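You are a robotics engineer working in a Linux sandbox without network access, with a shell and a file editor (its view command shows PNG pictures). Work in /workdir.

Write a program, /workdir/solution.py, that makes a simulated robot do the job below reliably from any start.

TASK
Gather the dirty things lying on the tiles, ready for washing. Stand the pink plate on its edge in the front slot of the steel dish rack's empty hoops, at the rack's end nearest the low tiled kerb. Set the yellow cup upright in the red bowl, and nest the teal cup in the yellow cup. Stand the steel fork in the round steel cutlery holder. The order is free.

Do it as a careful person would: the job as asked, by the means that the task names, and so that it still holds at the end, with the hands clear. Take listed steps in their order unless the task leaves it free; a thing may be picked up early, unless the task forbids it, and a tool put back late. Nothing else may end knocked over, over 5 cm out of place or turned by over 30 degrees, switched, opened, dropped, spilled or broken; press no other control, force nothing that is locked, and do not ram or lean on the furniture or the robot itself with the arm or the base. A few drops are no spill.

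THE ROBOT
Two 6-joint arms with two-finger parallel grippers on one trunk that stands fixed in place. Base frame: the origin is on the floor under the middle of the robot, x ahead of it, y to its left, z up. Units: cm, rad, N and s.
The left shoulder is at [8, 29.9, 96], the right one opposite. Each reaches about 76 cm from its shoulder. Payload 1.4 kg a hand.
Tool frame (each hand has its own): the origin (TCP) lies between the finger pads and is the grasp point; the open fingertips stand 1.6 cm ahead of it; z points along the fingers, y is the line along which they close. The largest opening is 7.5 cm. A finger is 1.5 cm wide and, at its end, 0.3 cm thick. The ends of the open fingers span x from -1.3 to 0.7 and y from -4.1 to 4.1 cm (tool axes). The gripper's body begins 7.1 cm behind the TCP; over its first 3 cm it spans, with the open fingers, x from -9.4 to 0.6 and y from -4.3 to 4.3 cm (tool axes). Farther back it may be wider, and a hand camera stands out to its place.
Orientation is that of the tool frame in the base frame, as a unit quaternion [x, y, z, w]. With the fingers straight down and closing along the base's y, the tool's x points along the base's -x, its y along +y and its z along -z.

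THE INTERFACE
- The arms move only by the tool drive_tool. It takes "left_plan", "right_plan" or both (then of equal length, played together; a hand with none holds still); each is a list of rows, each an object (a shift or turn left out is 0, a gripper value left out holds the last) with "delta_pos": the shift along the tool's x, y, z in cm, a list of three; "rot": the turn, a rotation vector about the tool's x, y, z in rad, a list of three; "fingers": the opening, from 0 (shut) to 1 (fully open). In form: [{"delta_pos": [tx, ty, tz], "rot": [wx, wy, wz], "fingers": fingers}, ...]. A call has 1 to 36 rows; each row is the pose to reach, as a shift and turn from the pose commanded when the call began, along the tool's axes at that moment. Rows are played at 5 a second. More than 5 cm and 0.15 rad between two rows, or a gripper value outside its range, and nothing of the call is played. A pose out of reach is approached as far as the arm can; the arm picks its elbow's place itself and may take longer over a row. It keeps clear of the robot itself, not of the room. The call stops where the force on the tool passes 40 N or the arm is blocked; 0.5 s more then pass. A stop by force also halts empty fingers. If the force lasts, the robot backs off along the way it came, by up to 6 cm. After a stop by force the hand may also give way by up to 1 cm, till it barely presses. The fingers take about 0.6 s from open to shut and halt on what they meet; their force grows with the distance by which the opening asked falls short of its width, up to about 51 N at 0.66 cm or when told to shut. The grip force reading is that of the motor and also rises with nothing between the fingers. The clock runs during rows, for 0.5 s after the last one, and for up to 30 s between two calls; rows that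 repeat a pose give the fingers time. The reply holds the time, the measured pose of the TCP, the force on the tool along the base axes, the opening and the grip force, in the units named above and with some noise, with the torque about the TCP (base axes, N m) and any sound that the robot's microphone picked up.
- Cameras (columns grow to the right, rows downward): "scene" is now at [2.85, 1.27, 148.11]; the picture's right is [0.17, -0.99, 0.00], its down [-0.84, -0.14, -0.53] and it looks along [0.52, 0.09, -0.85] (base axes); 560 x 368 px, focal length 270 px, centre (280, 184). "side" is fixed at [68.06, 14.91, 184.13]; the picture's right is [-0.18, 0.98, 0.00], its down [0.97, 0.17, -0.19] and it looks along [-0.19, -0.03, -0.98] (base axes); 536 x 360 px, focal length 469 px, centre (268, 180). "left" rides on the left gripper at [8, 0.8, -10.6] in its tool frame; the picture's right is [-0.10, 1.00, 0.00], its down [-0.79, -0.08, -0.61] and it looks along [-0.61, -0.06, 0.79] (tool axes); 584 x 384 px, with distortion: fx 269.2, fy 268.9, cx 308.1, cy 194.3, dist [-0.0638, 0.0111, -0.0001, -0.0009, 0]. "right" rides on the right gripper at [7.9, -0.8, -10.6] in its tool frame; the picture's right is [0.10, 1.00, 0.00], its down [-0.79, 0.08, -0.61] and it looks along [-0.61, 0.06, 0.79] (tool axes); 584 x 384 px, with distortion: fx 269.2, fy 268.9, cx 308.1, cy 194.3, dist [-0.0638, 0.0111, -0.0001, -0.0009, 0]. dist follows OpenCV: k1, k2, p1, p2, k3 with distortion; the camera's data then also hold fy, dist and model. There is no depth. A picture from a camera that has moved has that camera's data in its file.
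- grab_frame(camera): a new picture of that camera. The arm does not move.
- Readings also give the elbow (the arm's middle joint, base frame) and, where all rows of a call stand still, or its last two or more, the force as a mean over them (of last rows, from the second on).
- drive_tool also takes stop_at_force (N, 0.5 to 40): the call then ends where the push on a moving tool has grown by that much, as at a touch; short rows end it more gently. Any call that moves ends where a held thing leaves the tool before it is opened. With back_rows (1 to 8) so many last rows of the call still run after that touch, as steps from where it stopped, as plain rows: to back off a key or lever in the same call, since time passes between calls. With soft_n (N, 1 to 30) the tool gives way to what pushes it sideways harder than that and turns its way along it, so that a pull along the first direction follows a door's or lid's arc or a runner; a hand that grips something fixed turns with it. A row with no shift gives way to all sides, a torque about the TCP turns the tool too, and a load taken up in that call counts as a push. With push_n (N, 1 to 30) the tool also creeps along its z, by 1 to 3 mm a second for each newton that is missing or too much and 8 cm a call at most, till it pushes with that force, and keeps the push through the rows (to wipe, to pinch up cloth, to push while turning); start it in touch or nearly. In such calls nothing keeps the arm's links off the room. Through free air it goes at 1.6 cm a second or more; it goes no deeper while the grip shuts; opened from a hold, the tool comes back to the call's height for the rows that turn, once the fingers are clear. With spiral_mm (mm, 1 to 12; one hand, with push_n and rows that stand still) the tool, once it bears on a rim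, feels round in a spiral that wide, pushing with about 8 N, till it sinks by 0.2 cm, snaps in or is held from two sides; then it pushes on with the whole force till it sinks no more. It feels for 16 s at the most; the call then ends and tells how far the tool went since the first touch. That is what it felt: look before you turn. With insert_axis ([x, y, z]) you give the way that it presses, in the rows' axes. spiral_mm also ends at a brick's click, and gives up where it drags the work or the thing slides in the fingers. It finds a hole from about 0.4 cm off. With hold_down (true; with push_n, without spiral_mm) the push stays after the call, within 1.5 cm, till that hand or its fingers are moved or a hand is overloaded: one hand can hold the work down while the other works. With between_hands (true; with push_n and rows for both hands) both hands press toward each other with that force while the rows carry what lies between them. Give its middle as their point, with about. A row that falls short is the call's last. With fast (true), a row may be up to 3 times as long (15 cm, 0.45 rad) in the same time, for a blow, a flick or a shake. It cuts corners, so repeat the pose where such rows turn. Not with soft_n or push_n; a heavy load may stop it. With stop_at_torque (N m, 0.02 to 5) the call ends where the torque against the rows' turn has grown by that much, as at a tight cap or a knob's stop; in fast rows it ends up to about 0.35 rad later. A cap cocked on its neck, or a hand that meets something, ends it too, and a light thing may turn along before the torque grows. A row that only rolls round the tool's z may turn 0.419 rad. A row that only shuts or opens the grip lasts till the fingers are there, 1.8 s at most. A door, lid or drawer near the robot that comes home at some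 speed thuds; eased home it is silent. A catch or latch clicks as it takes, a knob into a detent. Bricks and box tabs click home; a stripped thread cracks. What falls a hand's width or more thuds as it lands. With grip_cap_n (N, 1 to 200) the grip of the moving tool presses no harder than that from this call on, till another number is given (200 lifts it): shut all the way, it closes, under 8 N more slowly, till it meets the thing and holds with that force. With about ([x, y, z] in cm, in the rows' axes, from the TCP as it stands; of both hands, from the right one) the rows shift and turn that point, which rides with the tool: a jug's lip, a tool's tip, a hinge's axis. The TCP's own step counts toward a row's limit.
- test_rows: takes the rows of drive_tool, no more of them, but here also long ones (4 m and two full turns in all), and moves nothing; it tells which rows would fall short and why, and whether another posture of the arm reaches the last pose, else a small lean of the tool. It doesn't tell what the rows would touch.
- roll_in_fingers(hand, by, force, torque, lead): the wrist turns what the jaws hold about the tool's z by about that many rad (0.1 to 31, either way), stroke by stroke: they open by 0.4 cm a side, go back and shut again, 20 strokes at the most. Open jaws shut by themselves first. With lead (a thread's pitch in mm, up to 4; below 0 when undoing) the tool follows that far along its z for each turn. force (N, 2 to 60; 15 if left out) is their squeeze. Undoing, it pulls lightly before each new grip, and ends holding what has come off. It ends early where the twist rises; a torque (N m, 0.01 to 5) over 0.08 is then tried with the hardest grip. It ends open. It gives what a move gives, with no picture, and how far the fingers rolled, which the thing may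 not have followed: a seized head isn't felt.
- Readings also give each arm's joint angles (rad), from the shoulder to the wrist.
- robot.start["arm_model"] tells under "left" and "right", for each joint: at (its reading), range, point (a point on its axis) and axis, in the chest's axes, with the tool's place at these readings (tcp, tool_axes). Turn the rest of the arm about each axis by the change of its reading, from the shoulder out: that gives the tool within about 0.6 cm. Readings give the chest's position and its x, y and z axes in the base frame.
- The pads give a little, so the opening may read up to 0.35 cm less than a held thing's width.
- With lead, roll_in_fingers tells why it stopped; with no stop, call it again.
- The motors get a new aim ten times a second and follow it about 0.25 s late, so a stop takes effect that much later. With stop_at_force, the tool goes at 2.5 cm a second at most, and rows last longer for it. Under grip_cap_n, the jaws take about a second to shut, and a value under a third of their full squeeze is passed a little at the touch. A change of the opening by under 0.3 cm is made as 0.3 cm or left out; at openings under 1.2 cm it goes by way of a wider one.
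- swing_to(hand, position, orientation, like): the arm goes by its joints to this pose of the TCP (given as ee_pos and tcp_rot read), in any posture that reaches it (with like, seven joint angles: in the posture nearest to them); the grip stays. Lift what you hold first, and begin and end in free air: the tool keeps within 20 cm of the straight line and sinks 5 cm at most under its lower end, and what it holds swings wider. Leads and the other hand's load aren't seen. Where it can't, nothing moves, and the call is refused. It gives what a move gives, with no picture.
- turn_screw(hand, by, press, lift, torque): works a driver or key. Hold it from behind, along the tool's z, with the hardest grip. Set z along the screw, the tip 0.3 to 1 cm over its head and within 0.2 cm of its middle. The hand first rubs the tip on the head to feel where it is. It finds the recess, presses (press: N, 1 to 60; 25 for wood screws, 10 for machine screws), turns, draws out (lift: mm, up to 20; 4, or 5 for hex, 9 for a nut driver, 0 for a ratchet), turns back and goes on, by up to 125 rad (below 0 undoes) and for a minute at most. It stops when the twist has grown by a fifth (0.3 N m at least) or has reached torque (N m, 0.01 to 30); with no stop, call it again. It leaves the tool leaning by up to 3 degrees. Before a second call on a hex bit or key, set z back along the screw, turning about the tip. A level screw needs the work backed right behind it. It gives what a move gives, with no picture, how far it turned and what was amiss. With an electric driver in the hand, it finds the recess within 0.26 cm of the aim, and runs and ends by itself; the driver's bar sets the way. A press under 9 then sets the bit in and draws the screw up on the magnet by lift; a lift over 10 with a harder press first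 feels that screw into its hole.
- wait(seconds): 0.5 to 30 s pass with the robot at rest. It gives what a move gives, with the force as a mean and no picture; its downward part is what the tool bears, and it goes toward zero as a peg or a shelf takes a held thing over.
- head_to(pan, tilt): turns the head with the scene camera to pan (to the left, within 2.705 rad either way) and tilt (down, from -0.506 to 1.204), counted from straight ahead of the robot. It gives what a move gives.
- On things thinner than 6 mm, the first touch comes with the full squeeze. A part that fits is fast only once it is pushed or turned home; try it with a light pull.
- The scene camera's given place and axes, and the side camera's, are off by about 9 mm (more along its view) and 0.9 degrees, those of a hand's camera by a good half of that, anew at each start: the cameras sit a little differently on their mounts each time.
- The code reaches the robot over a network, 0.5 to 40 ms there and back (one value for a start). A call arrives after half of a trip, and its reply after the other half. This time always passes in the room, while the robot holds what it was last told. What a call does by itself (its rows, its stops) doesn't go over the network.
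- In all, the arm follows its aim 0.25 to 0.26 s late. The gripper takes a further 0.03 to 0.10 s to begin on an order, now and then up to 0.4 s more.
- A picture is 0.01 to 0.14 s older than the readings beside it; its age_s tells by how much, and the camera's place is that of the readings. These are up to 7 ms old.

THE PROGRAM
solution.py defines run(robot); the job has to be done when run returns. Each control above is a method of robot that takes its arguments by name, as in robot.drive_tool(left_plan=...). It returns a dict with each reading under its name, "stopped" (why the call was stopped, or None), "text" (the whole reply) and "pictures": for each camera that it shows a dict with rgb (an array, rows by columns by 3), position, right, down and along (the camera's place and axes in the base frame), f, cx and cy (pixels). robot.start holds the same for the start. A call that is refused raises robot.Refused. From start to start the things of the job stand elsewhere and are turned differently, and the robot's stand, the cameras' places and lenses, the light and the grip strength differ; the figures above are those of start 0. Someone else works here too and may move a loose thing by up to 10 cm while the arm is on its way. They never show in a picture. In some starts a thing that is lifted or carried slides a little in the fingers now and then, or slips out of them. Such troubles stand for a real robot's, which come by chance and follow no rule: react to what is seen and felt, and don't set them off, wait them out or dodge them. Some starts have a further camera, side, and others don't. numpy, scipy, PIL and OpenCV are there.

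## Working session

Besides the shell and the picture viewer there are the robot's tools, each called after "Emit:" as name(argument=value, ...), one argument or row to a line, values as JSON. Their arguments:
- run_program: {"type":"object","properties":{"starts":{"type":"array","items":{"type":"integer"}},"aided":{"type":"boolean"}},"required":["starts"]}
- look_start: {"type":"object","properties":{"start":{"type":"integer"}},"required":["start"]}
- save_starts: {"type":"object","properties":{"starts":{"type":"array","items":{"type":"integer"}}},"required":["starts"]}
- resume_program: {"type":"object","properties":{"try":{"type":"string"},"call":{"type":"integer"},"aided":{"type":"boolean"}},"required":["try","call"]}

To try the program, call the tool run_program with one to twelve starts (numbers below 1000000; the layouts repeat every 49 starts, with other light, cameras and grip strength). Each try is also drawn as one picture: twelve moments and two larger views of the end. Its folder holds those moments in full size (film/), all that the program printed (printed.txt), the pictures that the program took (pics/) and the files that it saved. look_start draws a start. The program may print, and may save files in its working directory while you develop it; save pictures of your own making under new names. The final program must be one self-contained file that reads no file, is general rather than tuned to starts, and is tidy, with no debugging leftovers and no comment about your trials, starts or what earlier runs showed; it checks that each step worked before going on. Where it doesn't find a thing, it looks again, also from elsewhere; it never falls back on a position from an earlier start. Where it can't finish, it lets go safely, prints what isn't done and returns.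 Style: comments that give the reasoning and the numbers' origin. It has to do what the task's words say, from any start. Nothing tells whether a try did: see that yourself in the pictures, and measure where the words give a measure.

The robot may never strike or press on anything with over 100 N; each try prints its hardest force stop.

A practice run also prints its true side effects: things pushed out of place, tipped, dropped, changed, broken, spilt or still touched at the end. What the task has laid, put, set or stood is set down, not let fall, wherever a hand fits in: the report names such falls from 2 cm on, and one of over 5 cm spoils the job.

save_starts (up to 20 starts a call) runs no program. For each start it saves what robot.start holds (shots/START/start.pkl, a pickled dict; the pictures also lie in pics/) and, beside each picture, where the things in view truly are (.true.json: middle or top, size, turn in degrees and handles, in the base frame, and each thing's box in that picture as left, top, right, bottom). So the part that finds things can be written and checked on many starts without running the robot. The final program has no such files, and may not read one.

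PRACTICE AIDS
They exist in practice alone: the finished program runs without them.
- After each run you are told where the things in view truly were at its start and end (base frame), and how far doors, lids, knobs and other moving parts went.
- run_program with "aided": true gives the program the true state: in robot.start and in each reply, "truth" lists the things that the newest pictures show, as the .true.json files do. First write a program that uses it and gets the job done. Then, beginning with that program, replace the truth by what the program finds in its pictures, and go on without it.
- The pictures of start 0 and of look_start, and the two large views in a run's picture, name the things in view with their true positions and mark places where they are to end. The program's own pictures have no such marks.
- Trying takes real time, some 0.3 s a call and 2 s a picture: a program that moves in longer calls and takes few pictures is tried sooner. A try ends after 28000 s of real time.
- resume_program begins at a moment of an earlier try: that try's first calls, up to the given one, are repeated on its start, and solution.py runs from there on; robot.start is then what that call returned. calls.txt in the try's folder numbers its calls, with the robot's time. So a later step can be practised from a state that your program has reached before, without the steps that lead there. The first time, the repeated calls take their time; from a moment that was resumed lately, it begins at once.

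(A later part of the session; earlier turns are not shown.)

View /workdir/a.png

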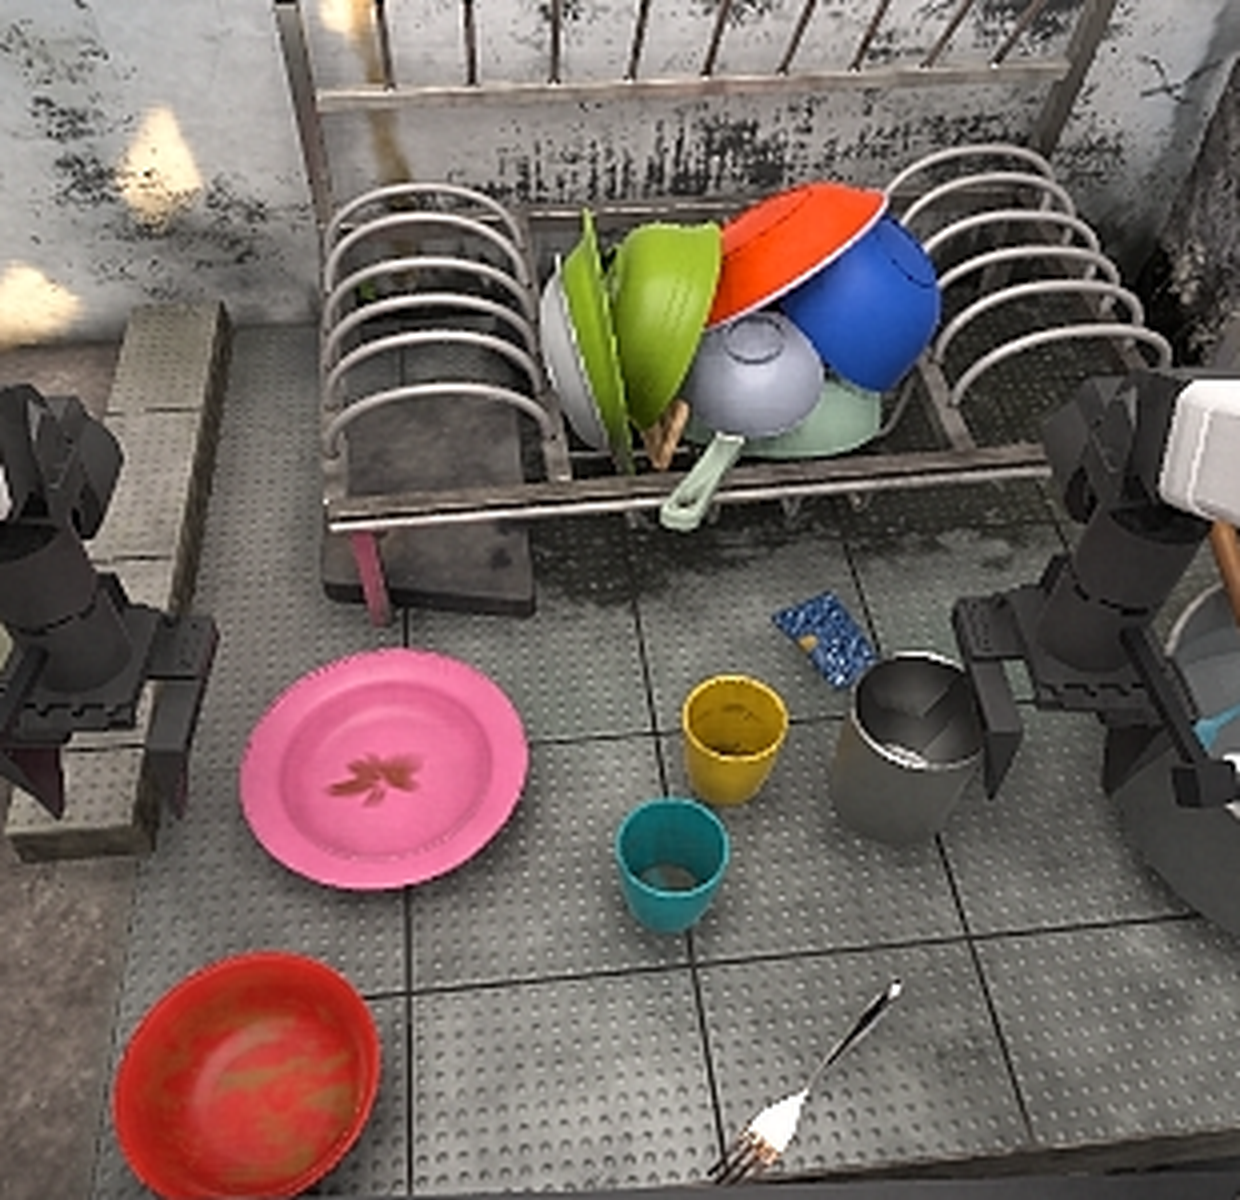

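View /workdir/b.png

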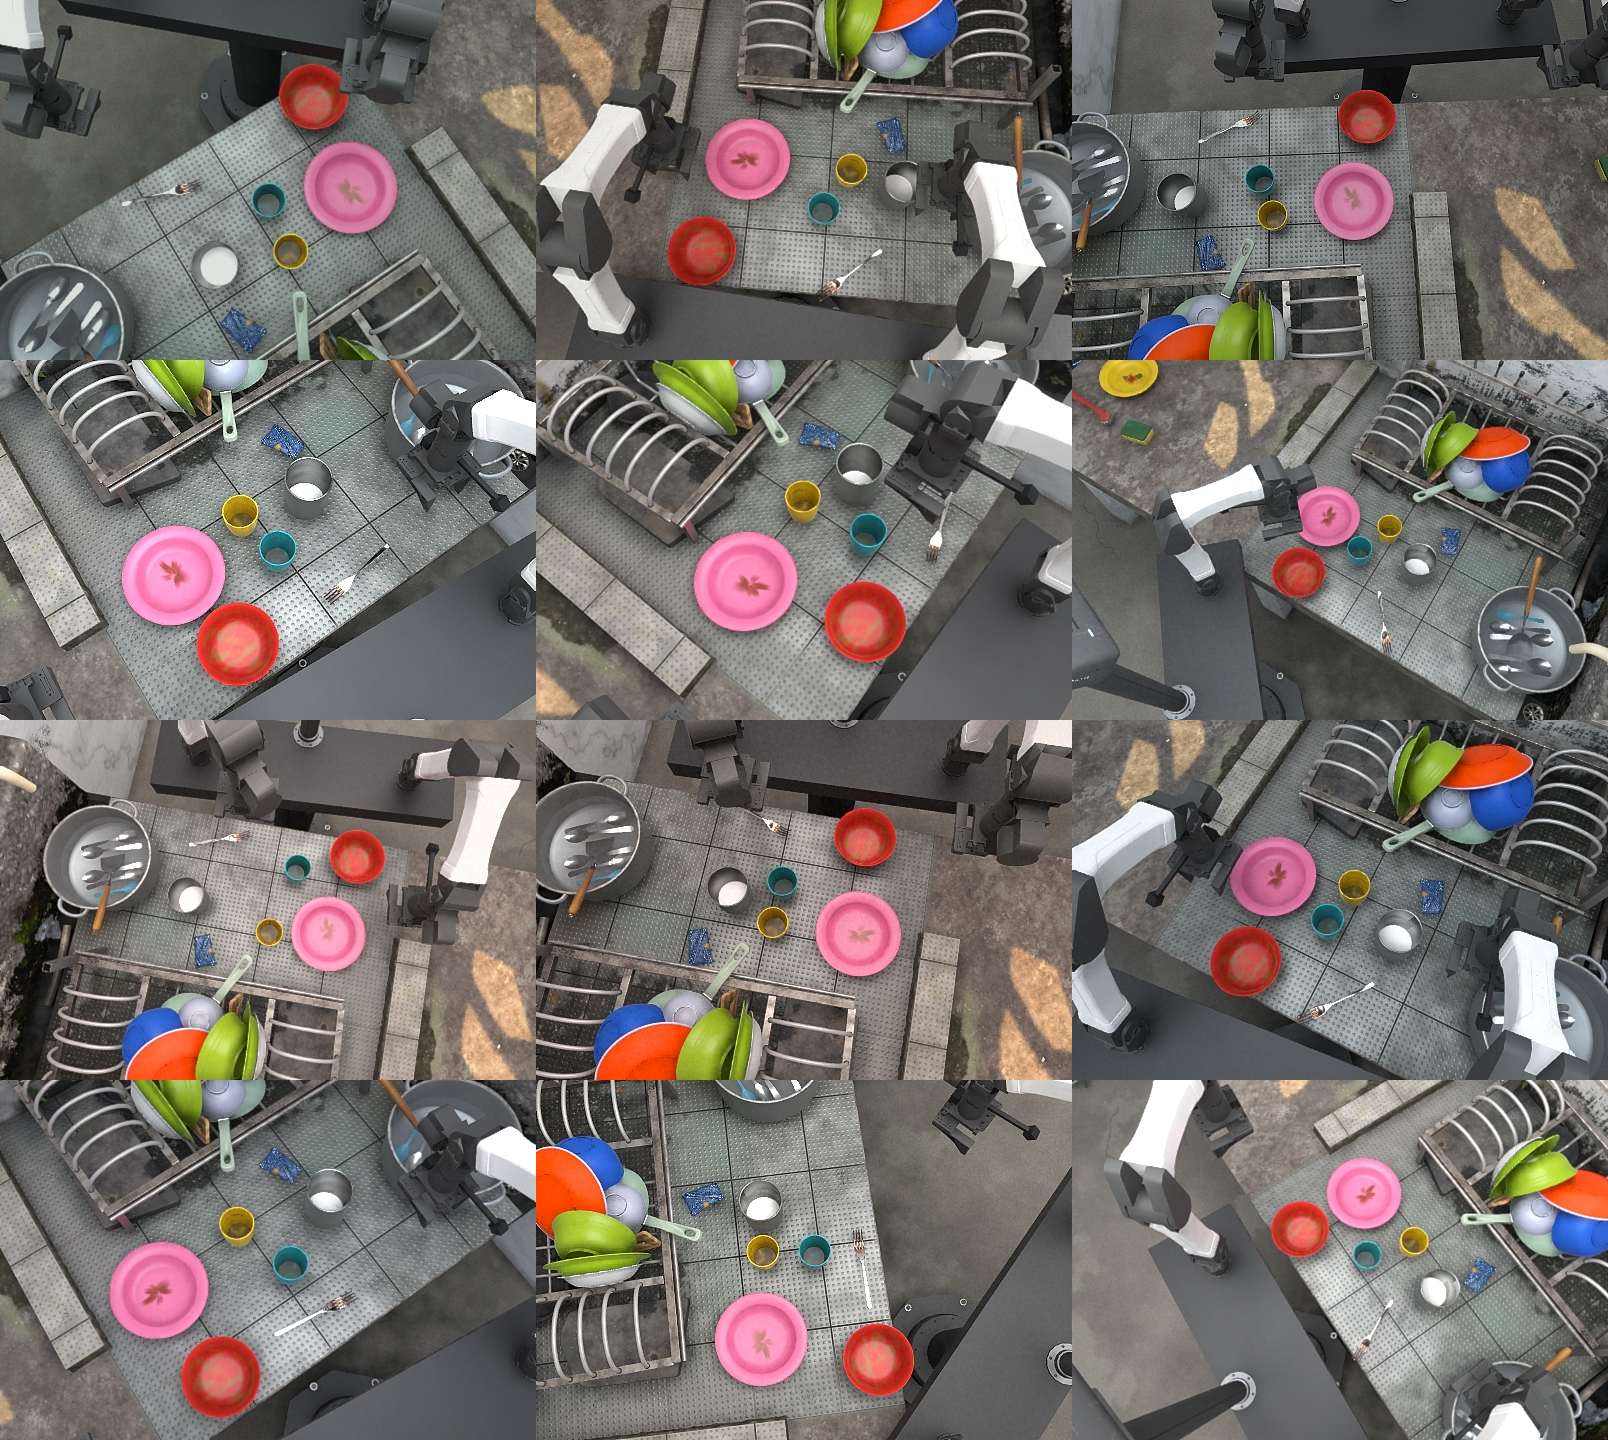

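Emit:
look_start(
  start=1,
)

```text
t: 0.0
left_ee_pos: [39.87, 29.96, 88.52]
left_tcp_rot: [0.005, 1.0, 0.004, 0.004]
left_force: [-0.7, 0.4, -0.2]
left_torque: [0.01, -0.03, 0.02]
left_finger_gap: 7.5
left_grasp_force: 0.0
left_joint angles: [0.005, 0.466, 0.0, 1.627, 1.042, 1.578, -0.005]
left_elbow: [19.8, 29.9, 119.6]
right_ee_pos: [39.86, -29.9, 88.57]
right_tcp_rot: [-0.003, 1.0, 0.004, 0.003]
right_force: [0.7, 0.0, 0.4]
right_torque: [0.0, 0.03, 0.01]
right_finger_gap: 7.5
right_grasp_force: 0.0
right_joint angles: [0.0, 0.466, 0.0, 1.625, 1.045, 1.564, -0.005]
right_elbow: [19.9, -30.01, 119.59]
chest position: [0.0, 0.02, 96.01]
chest axes: [[1.0, 0.0, 0.0], [0.0, 1.0, 0.0], [0.0, 0.0, 1.0]]
head pan, tilt: [-0.019, 0.967]
pictures: runs/003_start1/pics/000_scene.png, runs/003_start1/pics/000_right.png, runs/003_start1/pics/000_left.png, runs/003_start1/pics/000_side.png
```

```bash
cd /workdir; python3 - <<'E'
import pickle,numpy as np
for i in [0,1,2,5,10]:
    s=pickle.load(open(f'shots/{i}/start.pkl','rb'))
    for h in ['left','right']:
        m=s['arm_model'][h]
        P=np.array(m['point']);A=np.array(m['axis']);R=np.array(m['tool_axes']).T;t=np.array(m['tcp'])
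        print(i,h,np.round(m['at'],3),'L1',np.linalg.norm(P[3]-P[1]).round(2),'L2',np.linalg.norm(P[4]-P[3]).round(2),'tool',(R.T@(P[4]-t)).round(2),(R.T@(P[5]-t)).round(2),(R.T@(P[6]-t)).round(2),(R.T@A[6]).round(3),P[0])
        c=s['pictures'][h]
        from scipy.spatial.transform import Rotation as Ro
        Rt=Ro.from_quat(s[h+'_tcp_rot']).as_matrix()
        print('    cam',(Rt.T@(c['position']-s[h+'_ee_pos'])).round(2),(Rt.T@c['along']).round(3),(Rt.T@c['right']).round(3),c['f'],c['cx'],c['cy'],c['dist'], (t+[0,0,96]-s[h+'_ee_pos']).round(2))
E
```

```text
0 left [ 0.06  -0.034  0.     1.646  1.53   1.563  0.061] L1 26.4 L2 25.23 tool [ -4.4   -0.07 -24.02] [ -8.34  -0.25 -16.62] [-4.390e+00 -1.000e-02 -1.309e+01] [-0. -0. -1.] [ 6.   30.   -4.09]
    cam [  7.94   0.79 -10.77] [-0.608 -0.059  0.792] [-0.097  0.995 -0.001] 269.2 308.1 194.3 [-0.0638  0.0111 -0.0001 -0.0009  0.    ] [0.   0.   0.01]
0 right [-0.006  0.468  0.     1.63   1.045  1.578 -0.004] L1 26.4 L2 25.22 tool [ -4.4   -0.05 -24.03] [ -8.35  -0.02 -16.63] [ -4.41  -0.   -13.1 ] [-0. -0.  1.] [  6.   -30.    -4.09]
    cam [  7.88  -0.77 -10.65] [-0.609  0.06   0.791] [ 0.098  0.995 -0.   ] 269.2 308.1 194.3 [-0.0638  0.0111 -0.0001 -0.0009  0.    ] [0.01 0.01 0.  ]
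1 left [ 0.005  0.465  0.     1.627  1.042  1.577 -0.005] L1 26.4 L2 25.22 tool [ -4.4    0.05 -24.03] [ -8.35   0.02 -16.63] [-4.400e+00 -1.000e-02 -1.311e+01] [ 0.  0. -1.] [ 6.   30.   -4.09]
    cam [  7.94   0.84 -10.77] [-0.61  -0.064  0.79 ] [-0.099  0.995  0.004] 269.2 308.1 194.3 [-0.0638  0.0111 -0.0001 -0.0009  0.    ] [-0.01  0.    0.  ]
1 right [ 1.000e-03  4.660e-01  0.000e+00  1.624e+00  1.045e+00  1.565e+00
 -5.000e-03] L1 26.4 L2 25.23 tool [ -4.4    0.05 -24.03] [ -8.36  -0.02 -16.63] [ -4.4  -0.  -13.1] [-0. -0.  1.] [  6.   -30.    -4.09]
    cam [  7.91  -0.75 -10.68] [-0.611  0.055  0.79 ] [0.096 0.995 0.006] 269.2 308.1 194.3 [-0.0638  0.0111 -0.0001 -0.0009  0.    ] [0.   0.   0.01]
2 left [-0.004  0.083  0.     1.525  1.509  1.564 -0.005] L1 26.4 L2 25.23 tool [ -4.4   -0.06 -24.03] [ -8.34   0.02 -16.63] [-4.390e+00 -1.000e-02 -1.309e+01] [ 0. -0. -1.] [ 6.   30.   -4.09]
    cam [  7.95   0.8  -10.75] [-0.611 -0.059  0.79 ] [-0.096  0.995  0.001] 269.2 308.1 194.3 [-0.0638  0.0111 -0.0001 -0.0009  0.    ] [ 0.   -0.01  0.  ]
2 right [-0.293 -0.054  0.     1.666  1.54   1.574 -0.304] L1 26.4 L2 25.23 tool [-4.390e+00 -2.000e-02 -2.403e+01] [ -8.17  -1.18 -16.63] [ -4.4   0.  -13.1] [0. 0. 1.] [  6.   -30.    -4.09]
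    cam [  7.9   -0.77 -10.67] [-0.61  0.06  0.79] [0.098 0.995 0.   ] 269.2 308.1 194.3 [-0.0638  0.0111 -0.0001 -0.0009  0.    ] [0.   0.01 0.  ]
5 left [-0.285 -0.049  0.     1.659  1.529  1.58  -0.285] L1 26.4 L2 25.22 tool [ -4.38   0.06 -24.03] [ -8.19   1.11 -16.63] [ -4.4   0.  -13.1] [-0.  0. -1.] [ 6.   30.   -4.09]
    cam [  7.96   0.8  -10.73] [-0.61 -0.06  0.79] [-0.098  0.995 -0.   ] 269.2 308.1 194.3 [-0.0638  0.0111 -0.0001 -0.0009  0.    ] [ 0.   -0.01  0.  ]
5 right [-0.004  0.467  0.     1.63   1.042  1.576 -0.004] L1 26.4 L2 25.23 tool [ -4.4   -0.04 -24.03] [ -8.35  -0.02 -16.63] [ -4.4  -0.  -13.1] [-0.  0.  1.] [  6.   -30.    -4.09]
    cam [  7.89  -0.79 -10.66] [-0.609  0.06   0.791] [ 0.097  0.995 -0.001] 269.2 308.1 194.3 [-0.0638  0.0111 -0.0001 -0.0009  0.    ] [0.01 0.   0.  ]
10 left [-0.894  0.066  0.     1.545  1.524  1.58  -0.89 ] L1 26.4 L2 25.23 tool [ -4.35   0.03 -24.03] [ -6.89   3.07 -16.63] [ -4.39   0.   -13.1 ] [-0. -0. -1.] [ 6.   30.   -4.09]
    cam [  7.93   0.84 -10.77] [-0.61  -0.059  0.79 ] [-0.097  0.995 -0.   ] 269.2 308.1 194.3 [-0.0638  0.0111 -0.0001 -0.0009  0.    ] [0.02 0.02 0.02]
10 right [-0.005  0.466  0.     1.63   1.042  1.578 -0.004] L1 26.4 L2 25.23 tool [ -4.41  -0.05 -24.03] [ -8.35  -0.02 -16.62] [-4.40e+00 -1.00e-02 -1.31e+01] [-0.  0.  1.] [  6.   -30.    -4.09]
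    cam [  7.88  -0.79 -10.67] [-0.608  0.061  0.791] [ 0.099  0.995 -0.001] 269.2 308.1 194.3 [-0.0638  0.0111 -0.0001 -0.0009  0.    ] [0. 0. 0.]
```

```bash
cd /workdir; python3 - <<'E'
from PIL import Image
a=Image.open('runs/003_start1/pics/000_scene.png').crop((130,0,440,300)).resize((930,900),Image.LANCZOS)
b=Image.open('runs/003_start1/pics/000_side.png').crop((150,0,460,300)).resize((930,900),Image.LANCZOS)
im=Image.new('RGB',(1860,900));im.paste(a,(0,0));im.paste(b,(930,0));im.save('a.png')
E
```

```text
(no output)
```

View /workdir/a.png

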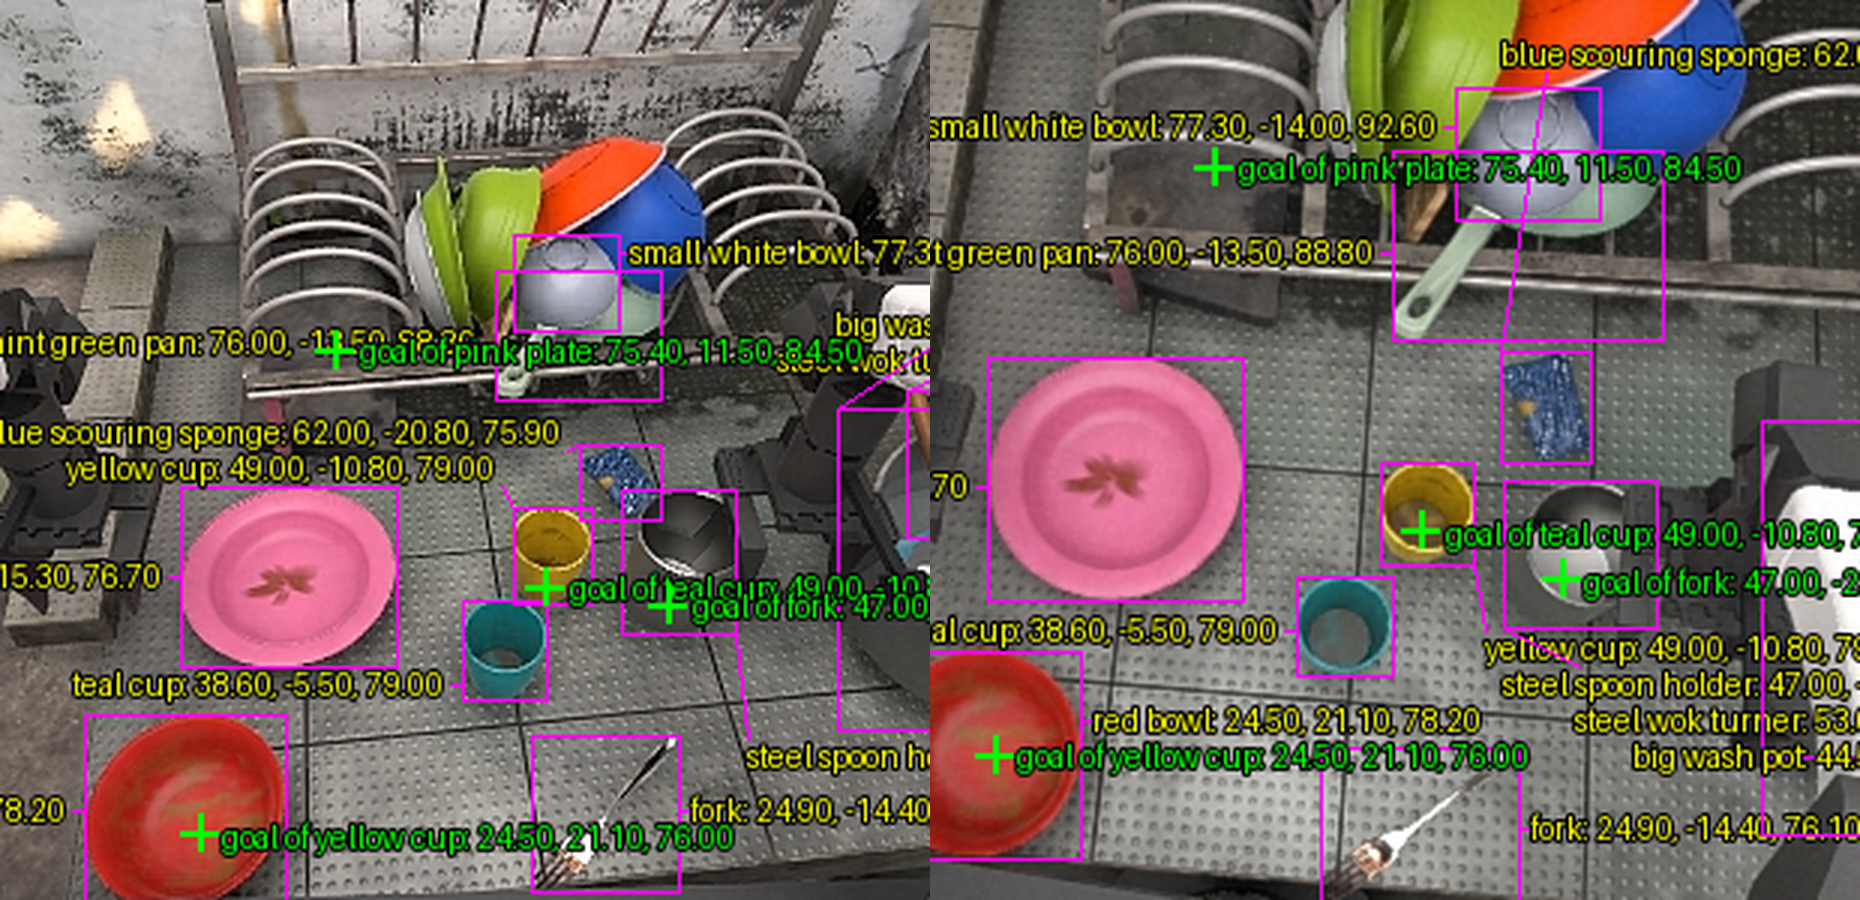

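```bash
mkdir -p /workdir/dev; cd /workdir; cat > dev/base.py <<'E'
import math, numpy as np, cv2
from scipy.spatial.transform import Rotation as Rot
def unit(v):
    v=np.asarray(v,float); return v/np.linalg.norm(v)
def rx(a): c,s=math.cos(a),math.sin(a); return np.array([[1,0,0],[0,c,-s],[0,s,c]])
def ry(a): c,s=math.cos(a),math.sin(a); return np.array([[c,0,s],[0,1,0],[-s,0,c]])
def rz(a): c,s=math.cos(a),math.sin(a); return np.array([[c,-s,0],[s,c,0],[0,0,1]])
DOWN=np.diag([-1.,1.,-1.])
L1,L2,OFF,L4=26.4,25.225,0.2405,7.4
WT=np.array([-4.4,0,-16.63])
LO=np.array([-2.583,-1.536,0.035,-1.536,0.035,-2.059]);HI=np.array([3.019,2.059,3.054,1.536,3.107,2.059])
def sg(h): return -1. if h=='left' else 1.
def base(h): return np.array([6.,30. if h=='left' else -30.,96.])
def fk(h,q):
    s=sg(h); A=rz(s*q[0])
    sh=base(h)+A@[2,0,0]
    el=sh+A@ry(q[1])@[0,0,L1]
    w4=el+A@ry(q[1]+q[2]-OFF)@[0,0,L2]
    B=A@ry(q[1]+q[2]+q[3]-math.pi)
    w=w4+B@[0,0,-L4]
    R=B@rx(-s*(q[4]-math.pi/2))@rz(-s*q[5])@DOWN
    return w-R@WT,R,(sh,el,w4,w)
def ik(h,p,R):
    s=sg(h); w=p+R@WT; d=w-base(h); yaw=math.atan2(d[1],d[0])
    M=rz(-yaw)@R@DOWN
    b=math.asin(max(-1,min(1,-M[1,2]))); a=math.atan2(M[0,2],M[2,2]); c=math.atan2(M[1,0],M[1,1])
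    r=math.hypot(d[0],d[1])-2+L4*math.sin(a); z=d[2]+L4*math.cos(a)
    D=math.hypot(r,z); ce=(D*D-L1*L1-L2*L2)/(2*L1*L2)
    if abs(ce)>1: return None
    e=math.acos(ce); q2=math.atan2(r,z)-math.atan2(L2*math.sin(e),L1+L2*math.cos(e)); q3=e+OFF
    return np.array([s*yaw,q2,q3,a+math.pi-q2-q3,math.pi/2-s*b,-s*c])
def margin(q): return -1 if q is None else min((q-LO).min(),(HI-q).min())
def q6(r,h): q=r[h+'_joint angles']; return np.array(q[:2]+q[3:]) if isinstance(q,list) else np.delete(q,2)
def pose(r,h): return np.array(r[h+'_ee_pos'],float),Rot.from_quat(r[h+'_tcp_rot']).as_matrix()
def frame(z,x):
    z=unit(z); x=unit(np.asarray(x,float)-z*np.dot(x,z)); return np.column_stack([x,np.cross(z,x),z])
class Cam:
    def __init__(s,p):
        s.rgb=p.get('rgb'); s.t=np.array(p['position'],float); s.R=np.column_stack([p['right'],p['down'],p['along']]).astype(float)
        u,_,v=np.linalg.svd(s.R); s.R=u@v
        s.K=np.array([[p['f'],0,p['cx']],[0,p.get('fy',p['f']),p['cy']],[0,0,1.]]); s.D=np.array(p.get('dist',[0]*5),float)
    def proj(s,P):
        c=(np.atleast_2d(P)-s.t)@s.R; x=c[:,0]/c[:,2]; y=c[:,1]/c[:,2]; r2=x*x+y*y; k1,k2,p1,p2,k3=s.D
        g=1+k1*r2+k2*r2**2+k3*r2**3
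        return np.stack([(x*g+2*p1*x*y+p2*(r2+2*x*x))*s.K[0,0]+s.K[0,2],(y*g+p1*(r2+2*y*y)+2*p2*x*y)*s.K[1,1]+s.K[1,2]],1)
    def rays(s,uv):
        n=cv2.undistortPoints(np.asarray(uv,float).reshape(-1,1,2),s.K,s.D).reshape(-1,2)
        return np.column_stack([n,np.ones(len(n))])@s.R.T
    def hit(s,uv,z):
        d=s.rays(uv); return s.t+d*((z-s.t[2])/d[:,2])[:,None]
E
cat > t.py <<'E'
import sys; sys.path.insert(0,'dev')
from base import *
import pickle
for i in [0,2,5,10,20]:
    s=pickle.load(open(f'shots/{i}/start.pkl','rb'))
    for h in ['left','right']:
        q=q6(s,h); p,R,_=fk(h,q); p2,R2=pose(s,h)
        print((p-p2).round(2),np.degrees(Rot.from_matrix(R.T@R2).as_rotvec()).round(2),(ik(h,p2,R2)-q).round(3))
E
python3 t.py
cat > solution.py <<'E'
import sys,os,pickle,time
sys.path.insert(0,'/workdir/dev')
from base import *
def run(robot):
    print(os.getcwd(), [a for a in dir(robot) if not a.startswith('_')])
    r=robot.start
    print(r.keys())
    log=[]
    def go(h,p,R,f=None):
        nonlocal r
        for it in range(2):
            p0,R0=pose(r,h)
            d=R0.T@(p-p0); w=Rot.from_matrix(R0.T@R).as_rotvec()
            n=max(1,int(np.ceil(max(np.linalg.norm(d)/3,np.linalg.norm(w)/0.12))))
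            rows=[dict(delta_pos=list(d*(i+1)/n),rot=list(w*(i+1)/n)) for i in range(n)]
            if f is not None:
                for x in rows: x['fingers']=f
            t=time.time()
            r=robot.drive_tool(**{h+'_plan':rows})
            p0,R0=pose(r,h)
            print(h,it,'err',(p0-p).round(2),np.degrees(Rot.from_matrix(R0@R.T).as_rotvec()).round(1),r['stopped'],r[h+'_force'],list(r['pictures']),round(time.time()-t,2),r['t'],margin(ik(h,p,R)))
    def shot(c):
        t=time.time()
        x=robot.grab_frame(camera=c); log.append((c,x,r)); print(c,list(x.keys()),round(time.time()-t,2))
    def pitch(a,yaw=0): return rz(math.radians(yaw))@ry(-math.radians(a))@DOWN
    go('left',np.array([42,25,100.]),pitch(0)); print(r['text']); shot('left'); print(log[-1][1]['text'])
    go('left',np.array([40,16,88.]),pitch(0)); shot('left')
    go('left',np.array([55,14,104.]),pitch(30,-15)); shot('left')
    go('left',np.array([68,13,104.]),pitch(50,-15)); shot('left')
    go('left',np.array([60,13,92.]),pitch(50,-15)); shot('left')
    go('left',np.array([58,13,85.]),pitch(45,-15)); shot('left'); shot('scene'); shot('side')
    go('left',np.array([55,25,104.]),pitch(30,-15))
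    go('left',np.array([66,30,102.]),pitch(40,-50)); shot('left')
    go('left',np.array([45,25,100.]),pitch(10,-15))
    go('left',np.array([33,20,90.]),pitch(20,-15)); shot('left')
    go('left',np.array([40,32,84.]),pitch(30,-60)); shot('left')
    go('left',np.array([42,25,100.]),pitch(0),0.0); shot('left')
    go('right',np.array([30,-25,98.]),pitch(0,30)); shot('right')
    go('right',np.array([25,-14,88.]),pitch(0,30)); shot('right')
    go('right',np.array([36,-8,88.]),pitch(0,30)); shot('right')
    go('right',np.array([40,-22,94.]),pitch(0,0)); shot('right'); shot('scene')
    pickle.dump(log,open('log.pkl','wb'))
E
```

```text
[-0.03 -0.03  0.02] [-0.04 -0.05  0.  ] [-0.001  0.     0.    -0.001  0.001 -0.001]
[0.02 0.02 0.01] [-0.07  0.03  0.11] [-0.001 -0.     0.001 -0.    -0.001  0.001]
[ 0.   -0.03  0.02] [-0.04  0.15 -0.01] [-0.     0.002 -0.001  0.002  0.001 -0.   ]
[0.   0.02 0.  ] [-0.    0.06  0.06] [-0.001  0.001 -0.001  0.001  0.     0.   ]
[ 0.02 -0.01  0.02] [ 0.11  0.05 -0.11] [-0.002  0.     0.001  0.    -0.002  0.   ]
[0.02 0.04 0.01] [ 0.05 -0.02 -0.  ] [-0.001 -0.001  0.002 -0.001  0.001 -0.001]
[-0.    0.02  0.04] [0.05 0.06 0.  ] [ 0.001  0.     0.001 -0.     0.     0.001]
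[0.01 0.01 0.01] [ 0.04 -0.03 -0.  ] [ 0.    -0.     0.001 -0.001  0.001  0.   ]
[0.02 0.01 0.01] [-0.05  0.03  0.  ] [ 0.001 -0.     0.     0.     0.001  0.001]
[0.02 0.03 0.  ] [ 0.06  0.01 -0.12] [ 0.    -0.     0.     0.001  0.001 -0.002]
```

Emit:
run_program(
  starts=[1],
  aided=true,
)

```text
start 1: the program ran to its end; ended at 38 s after 49 calls; force stops 0; side effects: none; picture: runs/004_start1/film.png
truly, at the start (base frame, cm): pink plate middle [49.1, 15.3, 76.7], turned -1.0 degrees; left front plate slot top [75.4, 11.5, 84.5], turned -86.0 degrees; yellow cup middle [49.0, -10.8, 79.0], turned -73.0 degrees; dirty bowl top [24.5, 21.1, 76.0], turned 96.0 degrees; teal cup middle [38.6, -5.5, 79.0], turned 5.0 degrees; dirty cup top [49.0, -10.8, 75.6], turned -73.0 degrees; fork middle [24.9, -14.4, 76.1], turned 134.0 degrees; spoon holder top [47.0, -23.2, 75.4], turned 1.0 degrees; steel spoon holder middle [47.0, -23.2, 80.8], turned 1.0 degrees; red bowl middle [24.5, 21.1, 78.2], turned 96.0 degrees; steel wok turner middle [53.0, -49.5, 85.1], turned -153.0 degrees; big wash pot middle [44.5, -53.9, 81.3], turned -99.0 degrees; blue scouring sponge middle [62.0, -20.8, 75.9]; small white bowl middle [77.3, -14.0, 92.6], turned 15.0 degrees; mint green pan middle [76.0, -13.5, 88.8], turned 157.0 degrees
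truly, at the end (base frame, cm): pink plate middle [49.1, 15.3, 76.7], turned -1.0 degrees; left front plate slot top [75.4, 11.5, 84.5], turned -86.0 degrees; yellow cup middle [49.0, -10.8, 79.0], turned -73.0 degrees; dirty bowl top [24.5, 21.1, 76.0], turned 96.0 degrees; teal cup middle [38.6, -5.5, 79.0], turned 5.0 degrees; dirty cup top [49.0, -10.8, 75.6], turned -73.0 degrees; fork middle [24.9, -14.4, 76.1], turned 134.0 degrees; spoon holder top [47.0, -23.2, 75.4], turned 1.0 degrees; steel spoon holder middle [47.0, -23.2, 80.8], turned 1.0 degrees; blue scouring sponge middle [62.0, -20.8, 75.9]; red bowl middle [24.5, 21.1, 78.2], turned 96.0 degrees; steel wok turner middle [53.0, -49.5, 85.1], turned -153.0 degrees; big wash pot middle [44.5, -53.9, 81.3], turned -99.0 degrees; small white bowl middle [77.3, -14.0, 92.6], turned 15.0 degrees; mint green pan middle [76.0, -13.5, 88.8], turned 157.0 degrees; blue bowl middle [84.3, -24.0, 94.7], turned -10.0 degrees
[] 3.58 15.4 0.31269058279198214
left 1 err [0.05 0.03 0.29] [-0.2 -0.4 -0. ] None [-4.3, 0.6, -1.6] [] 1.1 16.1 0.31269058279198214
left 0 err [-7.57 -3.59  1.84] [ 3.5  5.3 24. ] None [-1.5, -0.6, -0.4] [] 1.26 17.1 -1
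left 1 err [-7.48 -3.4   1.43] [ 3.7  5.5 23.2] None [0.3, -0.6, 0.8] [] 1.43 17.8 -1
left ['stopped', 'text', 'taken', 'truth', 'pictures'] 0.61
left 0 err [ 0.16  0.22 -0.56] [-0.5  0.9 -0.5] None [9.3, -0.1, 3.3] [] 1.96 19.3 0.16480960634261144
left 1 err [-0.01  0.05 -0.08] [0.  0.  0.1] None [0.1, 0.0, -1.3] [] 1.05 20.0 0.16480960634261144
left 0 err [ 0.18 -0.02  0.26] [ 0.1 -0.2 -0.2] None [5.5, -0.7, 1.1] [] 2.09 21.8 0.8663162660901511
left 1 err [-0.02 -0.04  0.14] [0.  0.  0.2] None [3.4, -0.4, -0.6] [] 0.98 22.5 0.8663162660901511
left ['stopped', 'text', 'taken', 'truth', 'pictures'] 0.58
left 0 err [-0.17  0.06  0.03] [ 0.5 -0.7  0.4] None [-5.4, -2.9, 0.4] [] 2.51 24.4 0.8757865813907797
left 1 err [-0.05 -0.04 -0.05] [-0.1  0.2 -0. ] None [-4.5, -1.7, 1.6] [] 1.52 25.1 0.8757865813907797
left ['stopped', 'text', 'taken', 'truth', 'pictures'] 0.6
left 0 err [ 0.97  0.11 -0.27] [-1.4 -3.2 -0.9] None [-10.7, 2.1, -6.4] [] 5.13 27.8 -0.023821494038517077
left 1 err [ 0.99  0.1  -0.24] [-1.3 -3.3 -0.9] None [-0.2, 0.0, -1.1] [] 1.4 28.5 -0.023821494038517077
left ['stopped', 'text', 'taken', 'truth', 'pictures'] 0.62
right 0 err [ 0.22  0.06 -0.13] [ 0.1 -0.1 -0.7] None [2.8, 1.1, 0.6] [] 2.41 30.0 0.21867106137815084
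right 1 err [ 0.03  0.05 -0.03] [-0.1 -0.1  0. ] None [4.5, 1.3, 0.1] [] 1.25 30.8 0.21867106137815084
right ['stopped', 'text', 'taken', 'truth', 'pictures'] 0.64
right 0 err [-0.26  0.01  0.48] [ 0.6 -0.1  0.9] None [0.7, -0.1, 2.9] [] 2.45 32.5 0.6158261254853117
right 1 err [-0.25 -0.17 -0.13] [-0.4  0.6  0.1] None [-1.4, -0.3, 1.3] [] 0.83 33.2 0.6158261254853117
right ['stopped', 'text', 'taken', 'truth', 'pictures'] 0.6
right 0 err [-0.04  0.15 -0.03] [ 0.1 -0.6 -0.6] None [1.4, 1.8, -0.8] [] 2.93 34.8 0.4333010577792684
right 1 err [ 0.01 -0.13 -0.01] [-0.1 -0.1  0.1] None [-5.4, -4.4, -1.9] [] 1.06 35.5 0.4333010577792684
right ['stopped', 'text', 'taken', 'truth', 'pictures'] 0.7
right 0 err [ 0.05 -0.1  -0.62] [-0.8  1.1  0.5] None [-3.0, -0.6, -1.8] [] 2.96 37.2 0.2637593271935794
right 1 err [ 0.16 -0.02  0.2 ] [ 0.  -0.3  0.2] None [5.9, 0.8, 1.1] [] 1.26 37.9 0.2637593271935794
right ['stopped', 'text', 'taken', 'truth', 'pictures'] 0.64
scene ['stopped', 'text', 'taken', 'truth', 'pictures'] 0.49
```

```bash
cd /workdir; ls runs/004_start1 runs/004_start1/pics; head -60 runs/004_start1/printed.txt; head -5 runs/004_start1/calls.txt | cut -c1-300
```

```text
runs/004_start1:
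calls.txt
film
film.png
log.pkl
pics
printed.txt
solution.py

runs/004_start1/pics:
000_left.json
000_left.png
000_right.json
000_right.png
000_scene.json
000_scene.png
000_side.json
000_side.png
003_left.json
003_left.png
006_left.json
006_left.png
010_left.json
010_left.png
013_left.json
013_left.png
016_left.json
016_left.png
020_left.json
020_left.png
021_scene.json
021_scene.png
022_side.json
022_side.png
027_left.json
027_left.png
033_left.json
033_left.png
037_left.json
037_left.png
040_left.json
040_left.png
044_right.json
044_right.png
047_right.json
047_right.png
051_right.json
051_right.png
054_right.json
054_right.png
055_scene.json
055_scene.png
/workdir/runs/004_start1 ['Refused', 'start']
dict_keys(['stopped', 'text', 't', 'left_ee_pos', 'left_tcp_rot', 'left_force', 'left_torque', 'left_finger_gap', 'left_grasp_force', 'left_joint angles', 'left_elbow', 'right_ee_pos', 'right_tcp_rot', 'right_force', 'right_torque', 'right_finger_gap', 'right_grasp_force', 'right_joint angles', 'right_elbow', 'chest position', 'chest axes', 'head pan, tilt', 'truth', 'pictures', 'arm_model'])
left 0 err [ 0.94  0.2  -0.42] [-0.3 -3.  -0.3] None [-8.9, 0.5, -5.2] [] 1.97 1.6 -0.023821494038517077
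left 1 err [ 0.94  0.15 -0.37] [-0.3 -3.1 -0.3] None [-0.3, 0.4, 0.4] [] 0.87 2.3 -0.023821494038517077
t: 2.3
left_ee_pos: [42.94, 25.15, 99.63]
left_tcp_rot: [0.003, 1.0, -0.003, 0.027]
left_force: [-0.3, 0.4, 0.4]
left_torque: [0.0, -0.3, -0.01]
left_finger_gap: 7.5
left_grasp_force: 0.1
left_joint angles: [0.119, 0.543, 0.0, 1.059, 1.485, 1.573, 0.113]
left_elbow: [21.5, 28.18, 118.6]
left hand out of reach, approached as far as the arm can: row 1 (row 1: joint 4 at its end (1 is at the shoulder); short by 0.9 cm and 0.052 rad)
right_ee_pos: [39.87, -29.89, 88.57]
right_tcp_rot: [-0.003, 1.0, 0.004, 0.003]
right_force: [-1.1, -0.4, 0.9]
right_torque: [0.0, 0.01, 0.01]
right_finger_gap: 7.5
right_grasp_force: 0.1
right_joint angles: [0.0, 0.466, 0.0, 1.625, 1.045, 1.564, -0.005]
right_elbow: [19.9, -30.01, 119.59]
left joints allow a turn about the tool's z of: [2.269, -1.92]
chest position: [0.0, 0.02, 96.01]
chest axes: [[1.0, 0.0, 0.0], [0.0, 1.0, 0.0], [0.0, 0.0, 1.0]]
head pan, tilt: [-0.019, 0.967]
left ['stopped', 'text', 'taken', 'truth', 'pictures'] 0.6
taken
left 0 err [-1.65  0.16  0.55] [0.3 2.5 0.1] None [-4.0, 1.8, 0.4] [] 2.01 4.0 0.44992761720091345
left 1 err [-0.43 -0.12 -0.37] [-0.1  0.7  0.2] None [-6.6, 2.8, -1.3] [] 1.34 4.7 0.44992761720091345
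left ['stopped', 'text', 'taken', 'truth', 'pictures'] 0.59
left 0 err [-0.04 -0.11  0.55] [-0.4 -0.9  0.3] None [-2.6, 0.4, 0.7] [] 4.03 6.9 -1
left 1 err [ 0.13  0.   -0.07] [ 0.1 -0.4 -0.1] None [1.2, -0.5, 0.4] [] 1.24 7.6 -1
left ['stopped', 'text', 'taken', 'truth', 'pictures'] 0.58
left 0 err [-12.87   1.03  -0.11] [ 5.3 19.  -0.1] None [-0.5, 0.9, 1.9] [] 1.24 8.3 -1
left 1 err [-11.65   0.98  -0.32] [ 4.8 17.1 -0.1] None [-1.9, -1.6, 1.0] [] 1.09 9.0 -1
left ['stopped', 'text', 'taken', 'truth', 'pictures'] 0.57
left 0 err [ 0.49 -0.16 -0.67] [-0.   0.2 -0.4] None [7.4, -2.1, 1.7] [] 2.11 10.6 1.3599878036085578
left 1 err [-0.1   0.01 -0.69] [ 0.2  0.6 -0.2] None [8.3, -2.2, -1.0] [] 0.99 11.3 1.3599878036085578
left ['stopped', 'text', 'taken', 'truth', 'pictures'] 0.62
left 0 err [0.25 0.27 1.49] [-0.6 -1.5  0.3] None [-5.8, 2.2, 1.5] [] 2.17 12.4 1.3873999712007077
left 1 err [-0.21  0.08 -0.36] [0.4 0.3 0.1] None [-8.1, 2.9, 0.8] [] 1.74 13.3 1.3873999712007077
left ['stopped', 'text', 'taken', 'truth', 'pictures'] 0.59
scene ['stopped', 'text', 'taken', 'truth', 'pictures'] 0.38
side ['stopped', 'text', 'taken', 'truth', 'pictures'] 0.35
left 0 err [-0.02 -0.22 -0.41] [0.3 0.3 0.3] None [-11.4, 0.0, -6.9] [] 3.58 15.4 0.31269058279198214
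left 1 err [0.05 0.03 0.29] [-0.2 -0.4 -0. ] None [-4.3, 0.6, -1.6] [] 1.1 16.1 0.31269058279198214
left 0 err [-7.57 -3.59  1.84] [ 3.5  5.3 24. ] None [-1.5, -0.6, -0.4] [] 1.26 17.1 -1
left 1 err [-7.48 -3.4   1.43] [ 3.7  5.5 23.2] None [0.3, -0.6, 0.8] [] 1.43 17.8 -1
left ['stopped', 'text', 'taken', 'truth', 'pictures'] 0.61
left 0 err [ 0.16  0.22 -0.56] [-0.5  0.9 -0.5] None [9.3, -0.1, 3.3] [] 1.96 19.3 0.16480960634261144
left 1 err [-0.01  0.05 -0.08] [0.  0.  0.1] None [0.1, 0.0, -1.3] [] 1.05 20.0 0.16480960634261144
left 0 err [ 0.18 -0.02  0.26] [ 0.1 -0.2 -0.2] None [5.5, -0.7, 1.1] [] 2.09 21.8 0.8663162660901511
left 1 err [-0.02 -0.04  0.14] [0.  0.  0.2] None [3.4, -0.4, -0.6] [] 0.98 22.5 0.8663162660901511
left ['stopped', 'text', 'taken', 'truth', 'pictures'] 0.58
left 0 err [-0.17  0.06  0.03] [ 0.5 -0.7  0.4] None [-5.4, -2.9, 0.4] [] 2.51 24.4 0.8757865813907797
left 1 err [-0.05 -0.04 -0.05] [-0.1  0.2 -0. ] None [-4.5, -1.7, 1.6] [] 1.52 25.1 0.8757865813907797
left ['stopped', 'text', 'taken', 'truth', 'pictures'] 0.6
left 0 err [ 0.97  0.11 -0.27] [-1.4 -3.2 -0.9] None [-10.7, 2.1, -6.4] [] 5.13 27.8 -0.023821494038517077
left 1 err [ 0.99  0.1  -0.24] [-1.3 -3.3 -0.9] None [-0.2, 0.0, -1.1] [] 1.4 28.5 -0.023821494038517077
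1 1.6 s drive_tool
2 2.3 s drive_tool
3 2.3 s grab_frame
4 4.0 s drive_tool
5 4.7 s drive_tool
```

```bash
cd /workdir; cat > dev/mont.py <<'E'
import sys
from PIL import Image,ImageDraw
def mont(files,out,cols=3,scale=1):
    ims=[Image.open(f).convert('RGB') for f in files]
    w,h=int(584*scale),int(384*scale)
    im=Image.new('RGB',(w*min(cols,len(ims)),h*((len(ims)+cols-1)//cols)))
    for i,(f,a) in enumerate(zip(files,ims)):
        if scale!=1: a=a.resize((int(a.width*scale),int(a.height*scale)),Image.LANCZOS)
        ImageDraw.Draw(a).text((3,3),f.split('/')[-1],fill=(255,255,0))
        im.paste(a,(w*(i%cols),h*(i//cols)))
    im.save(out)
if __name__=='__main__': mont(sys.argv[4:],sys.argv[1],int(sys.argv[2]),float(sys.argv[3]))
E
cd runs/004_start1/pics; python3 /workdir/dev/mont.py /workdir/a.png 3 1 003_left.png 006_left.png 010_left.png 016_left.png 020_left.png 027_left.png 033_left.png 037_left.png 040_left.png 047_right.png 051_right.png 054_right.png
```

```text
(no output)
```

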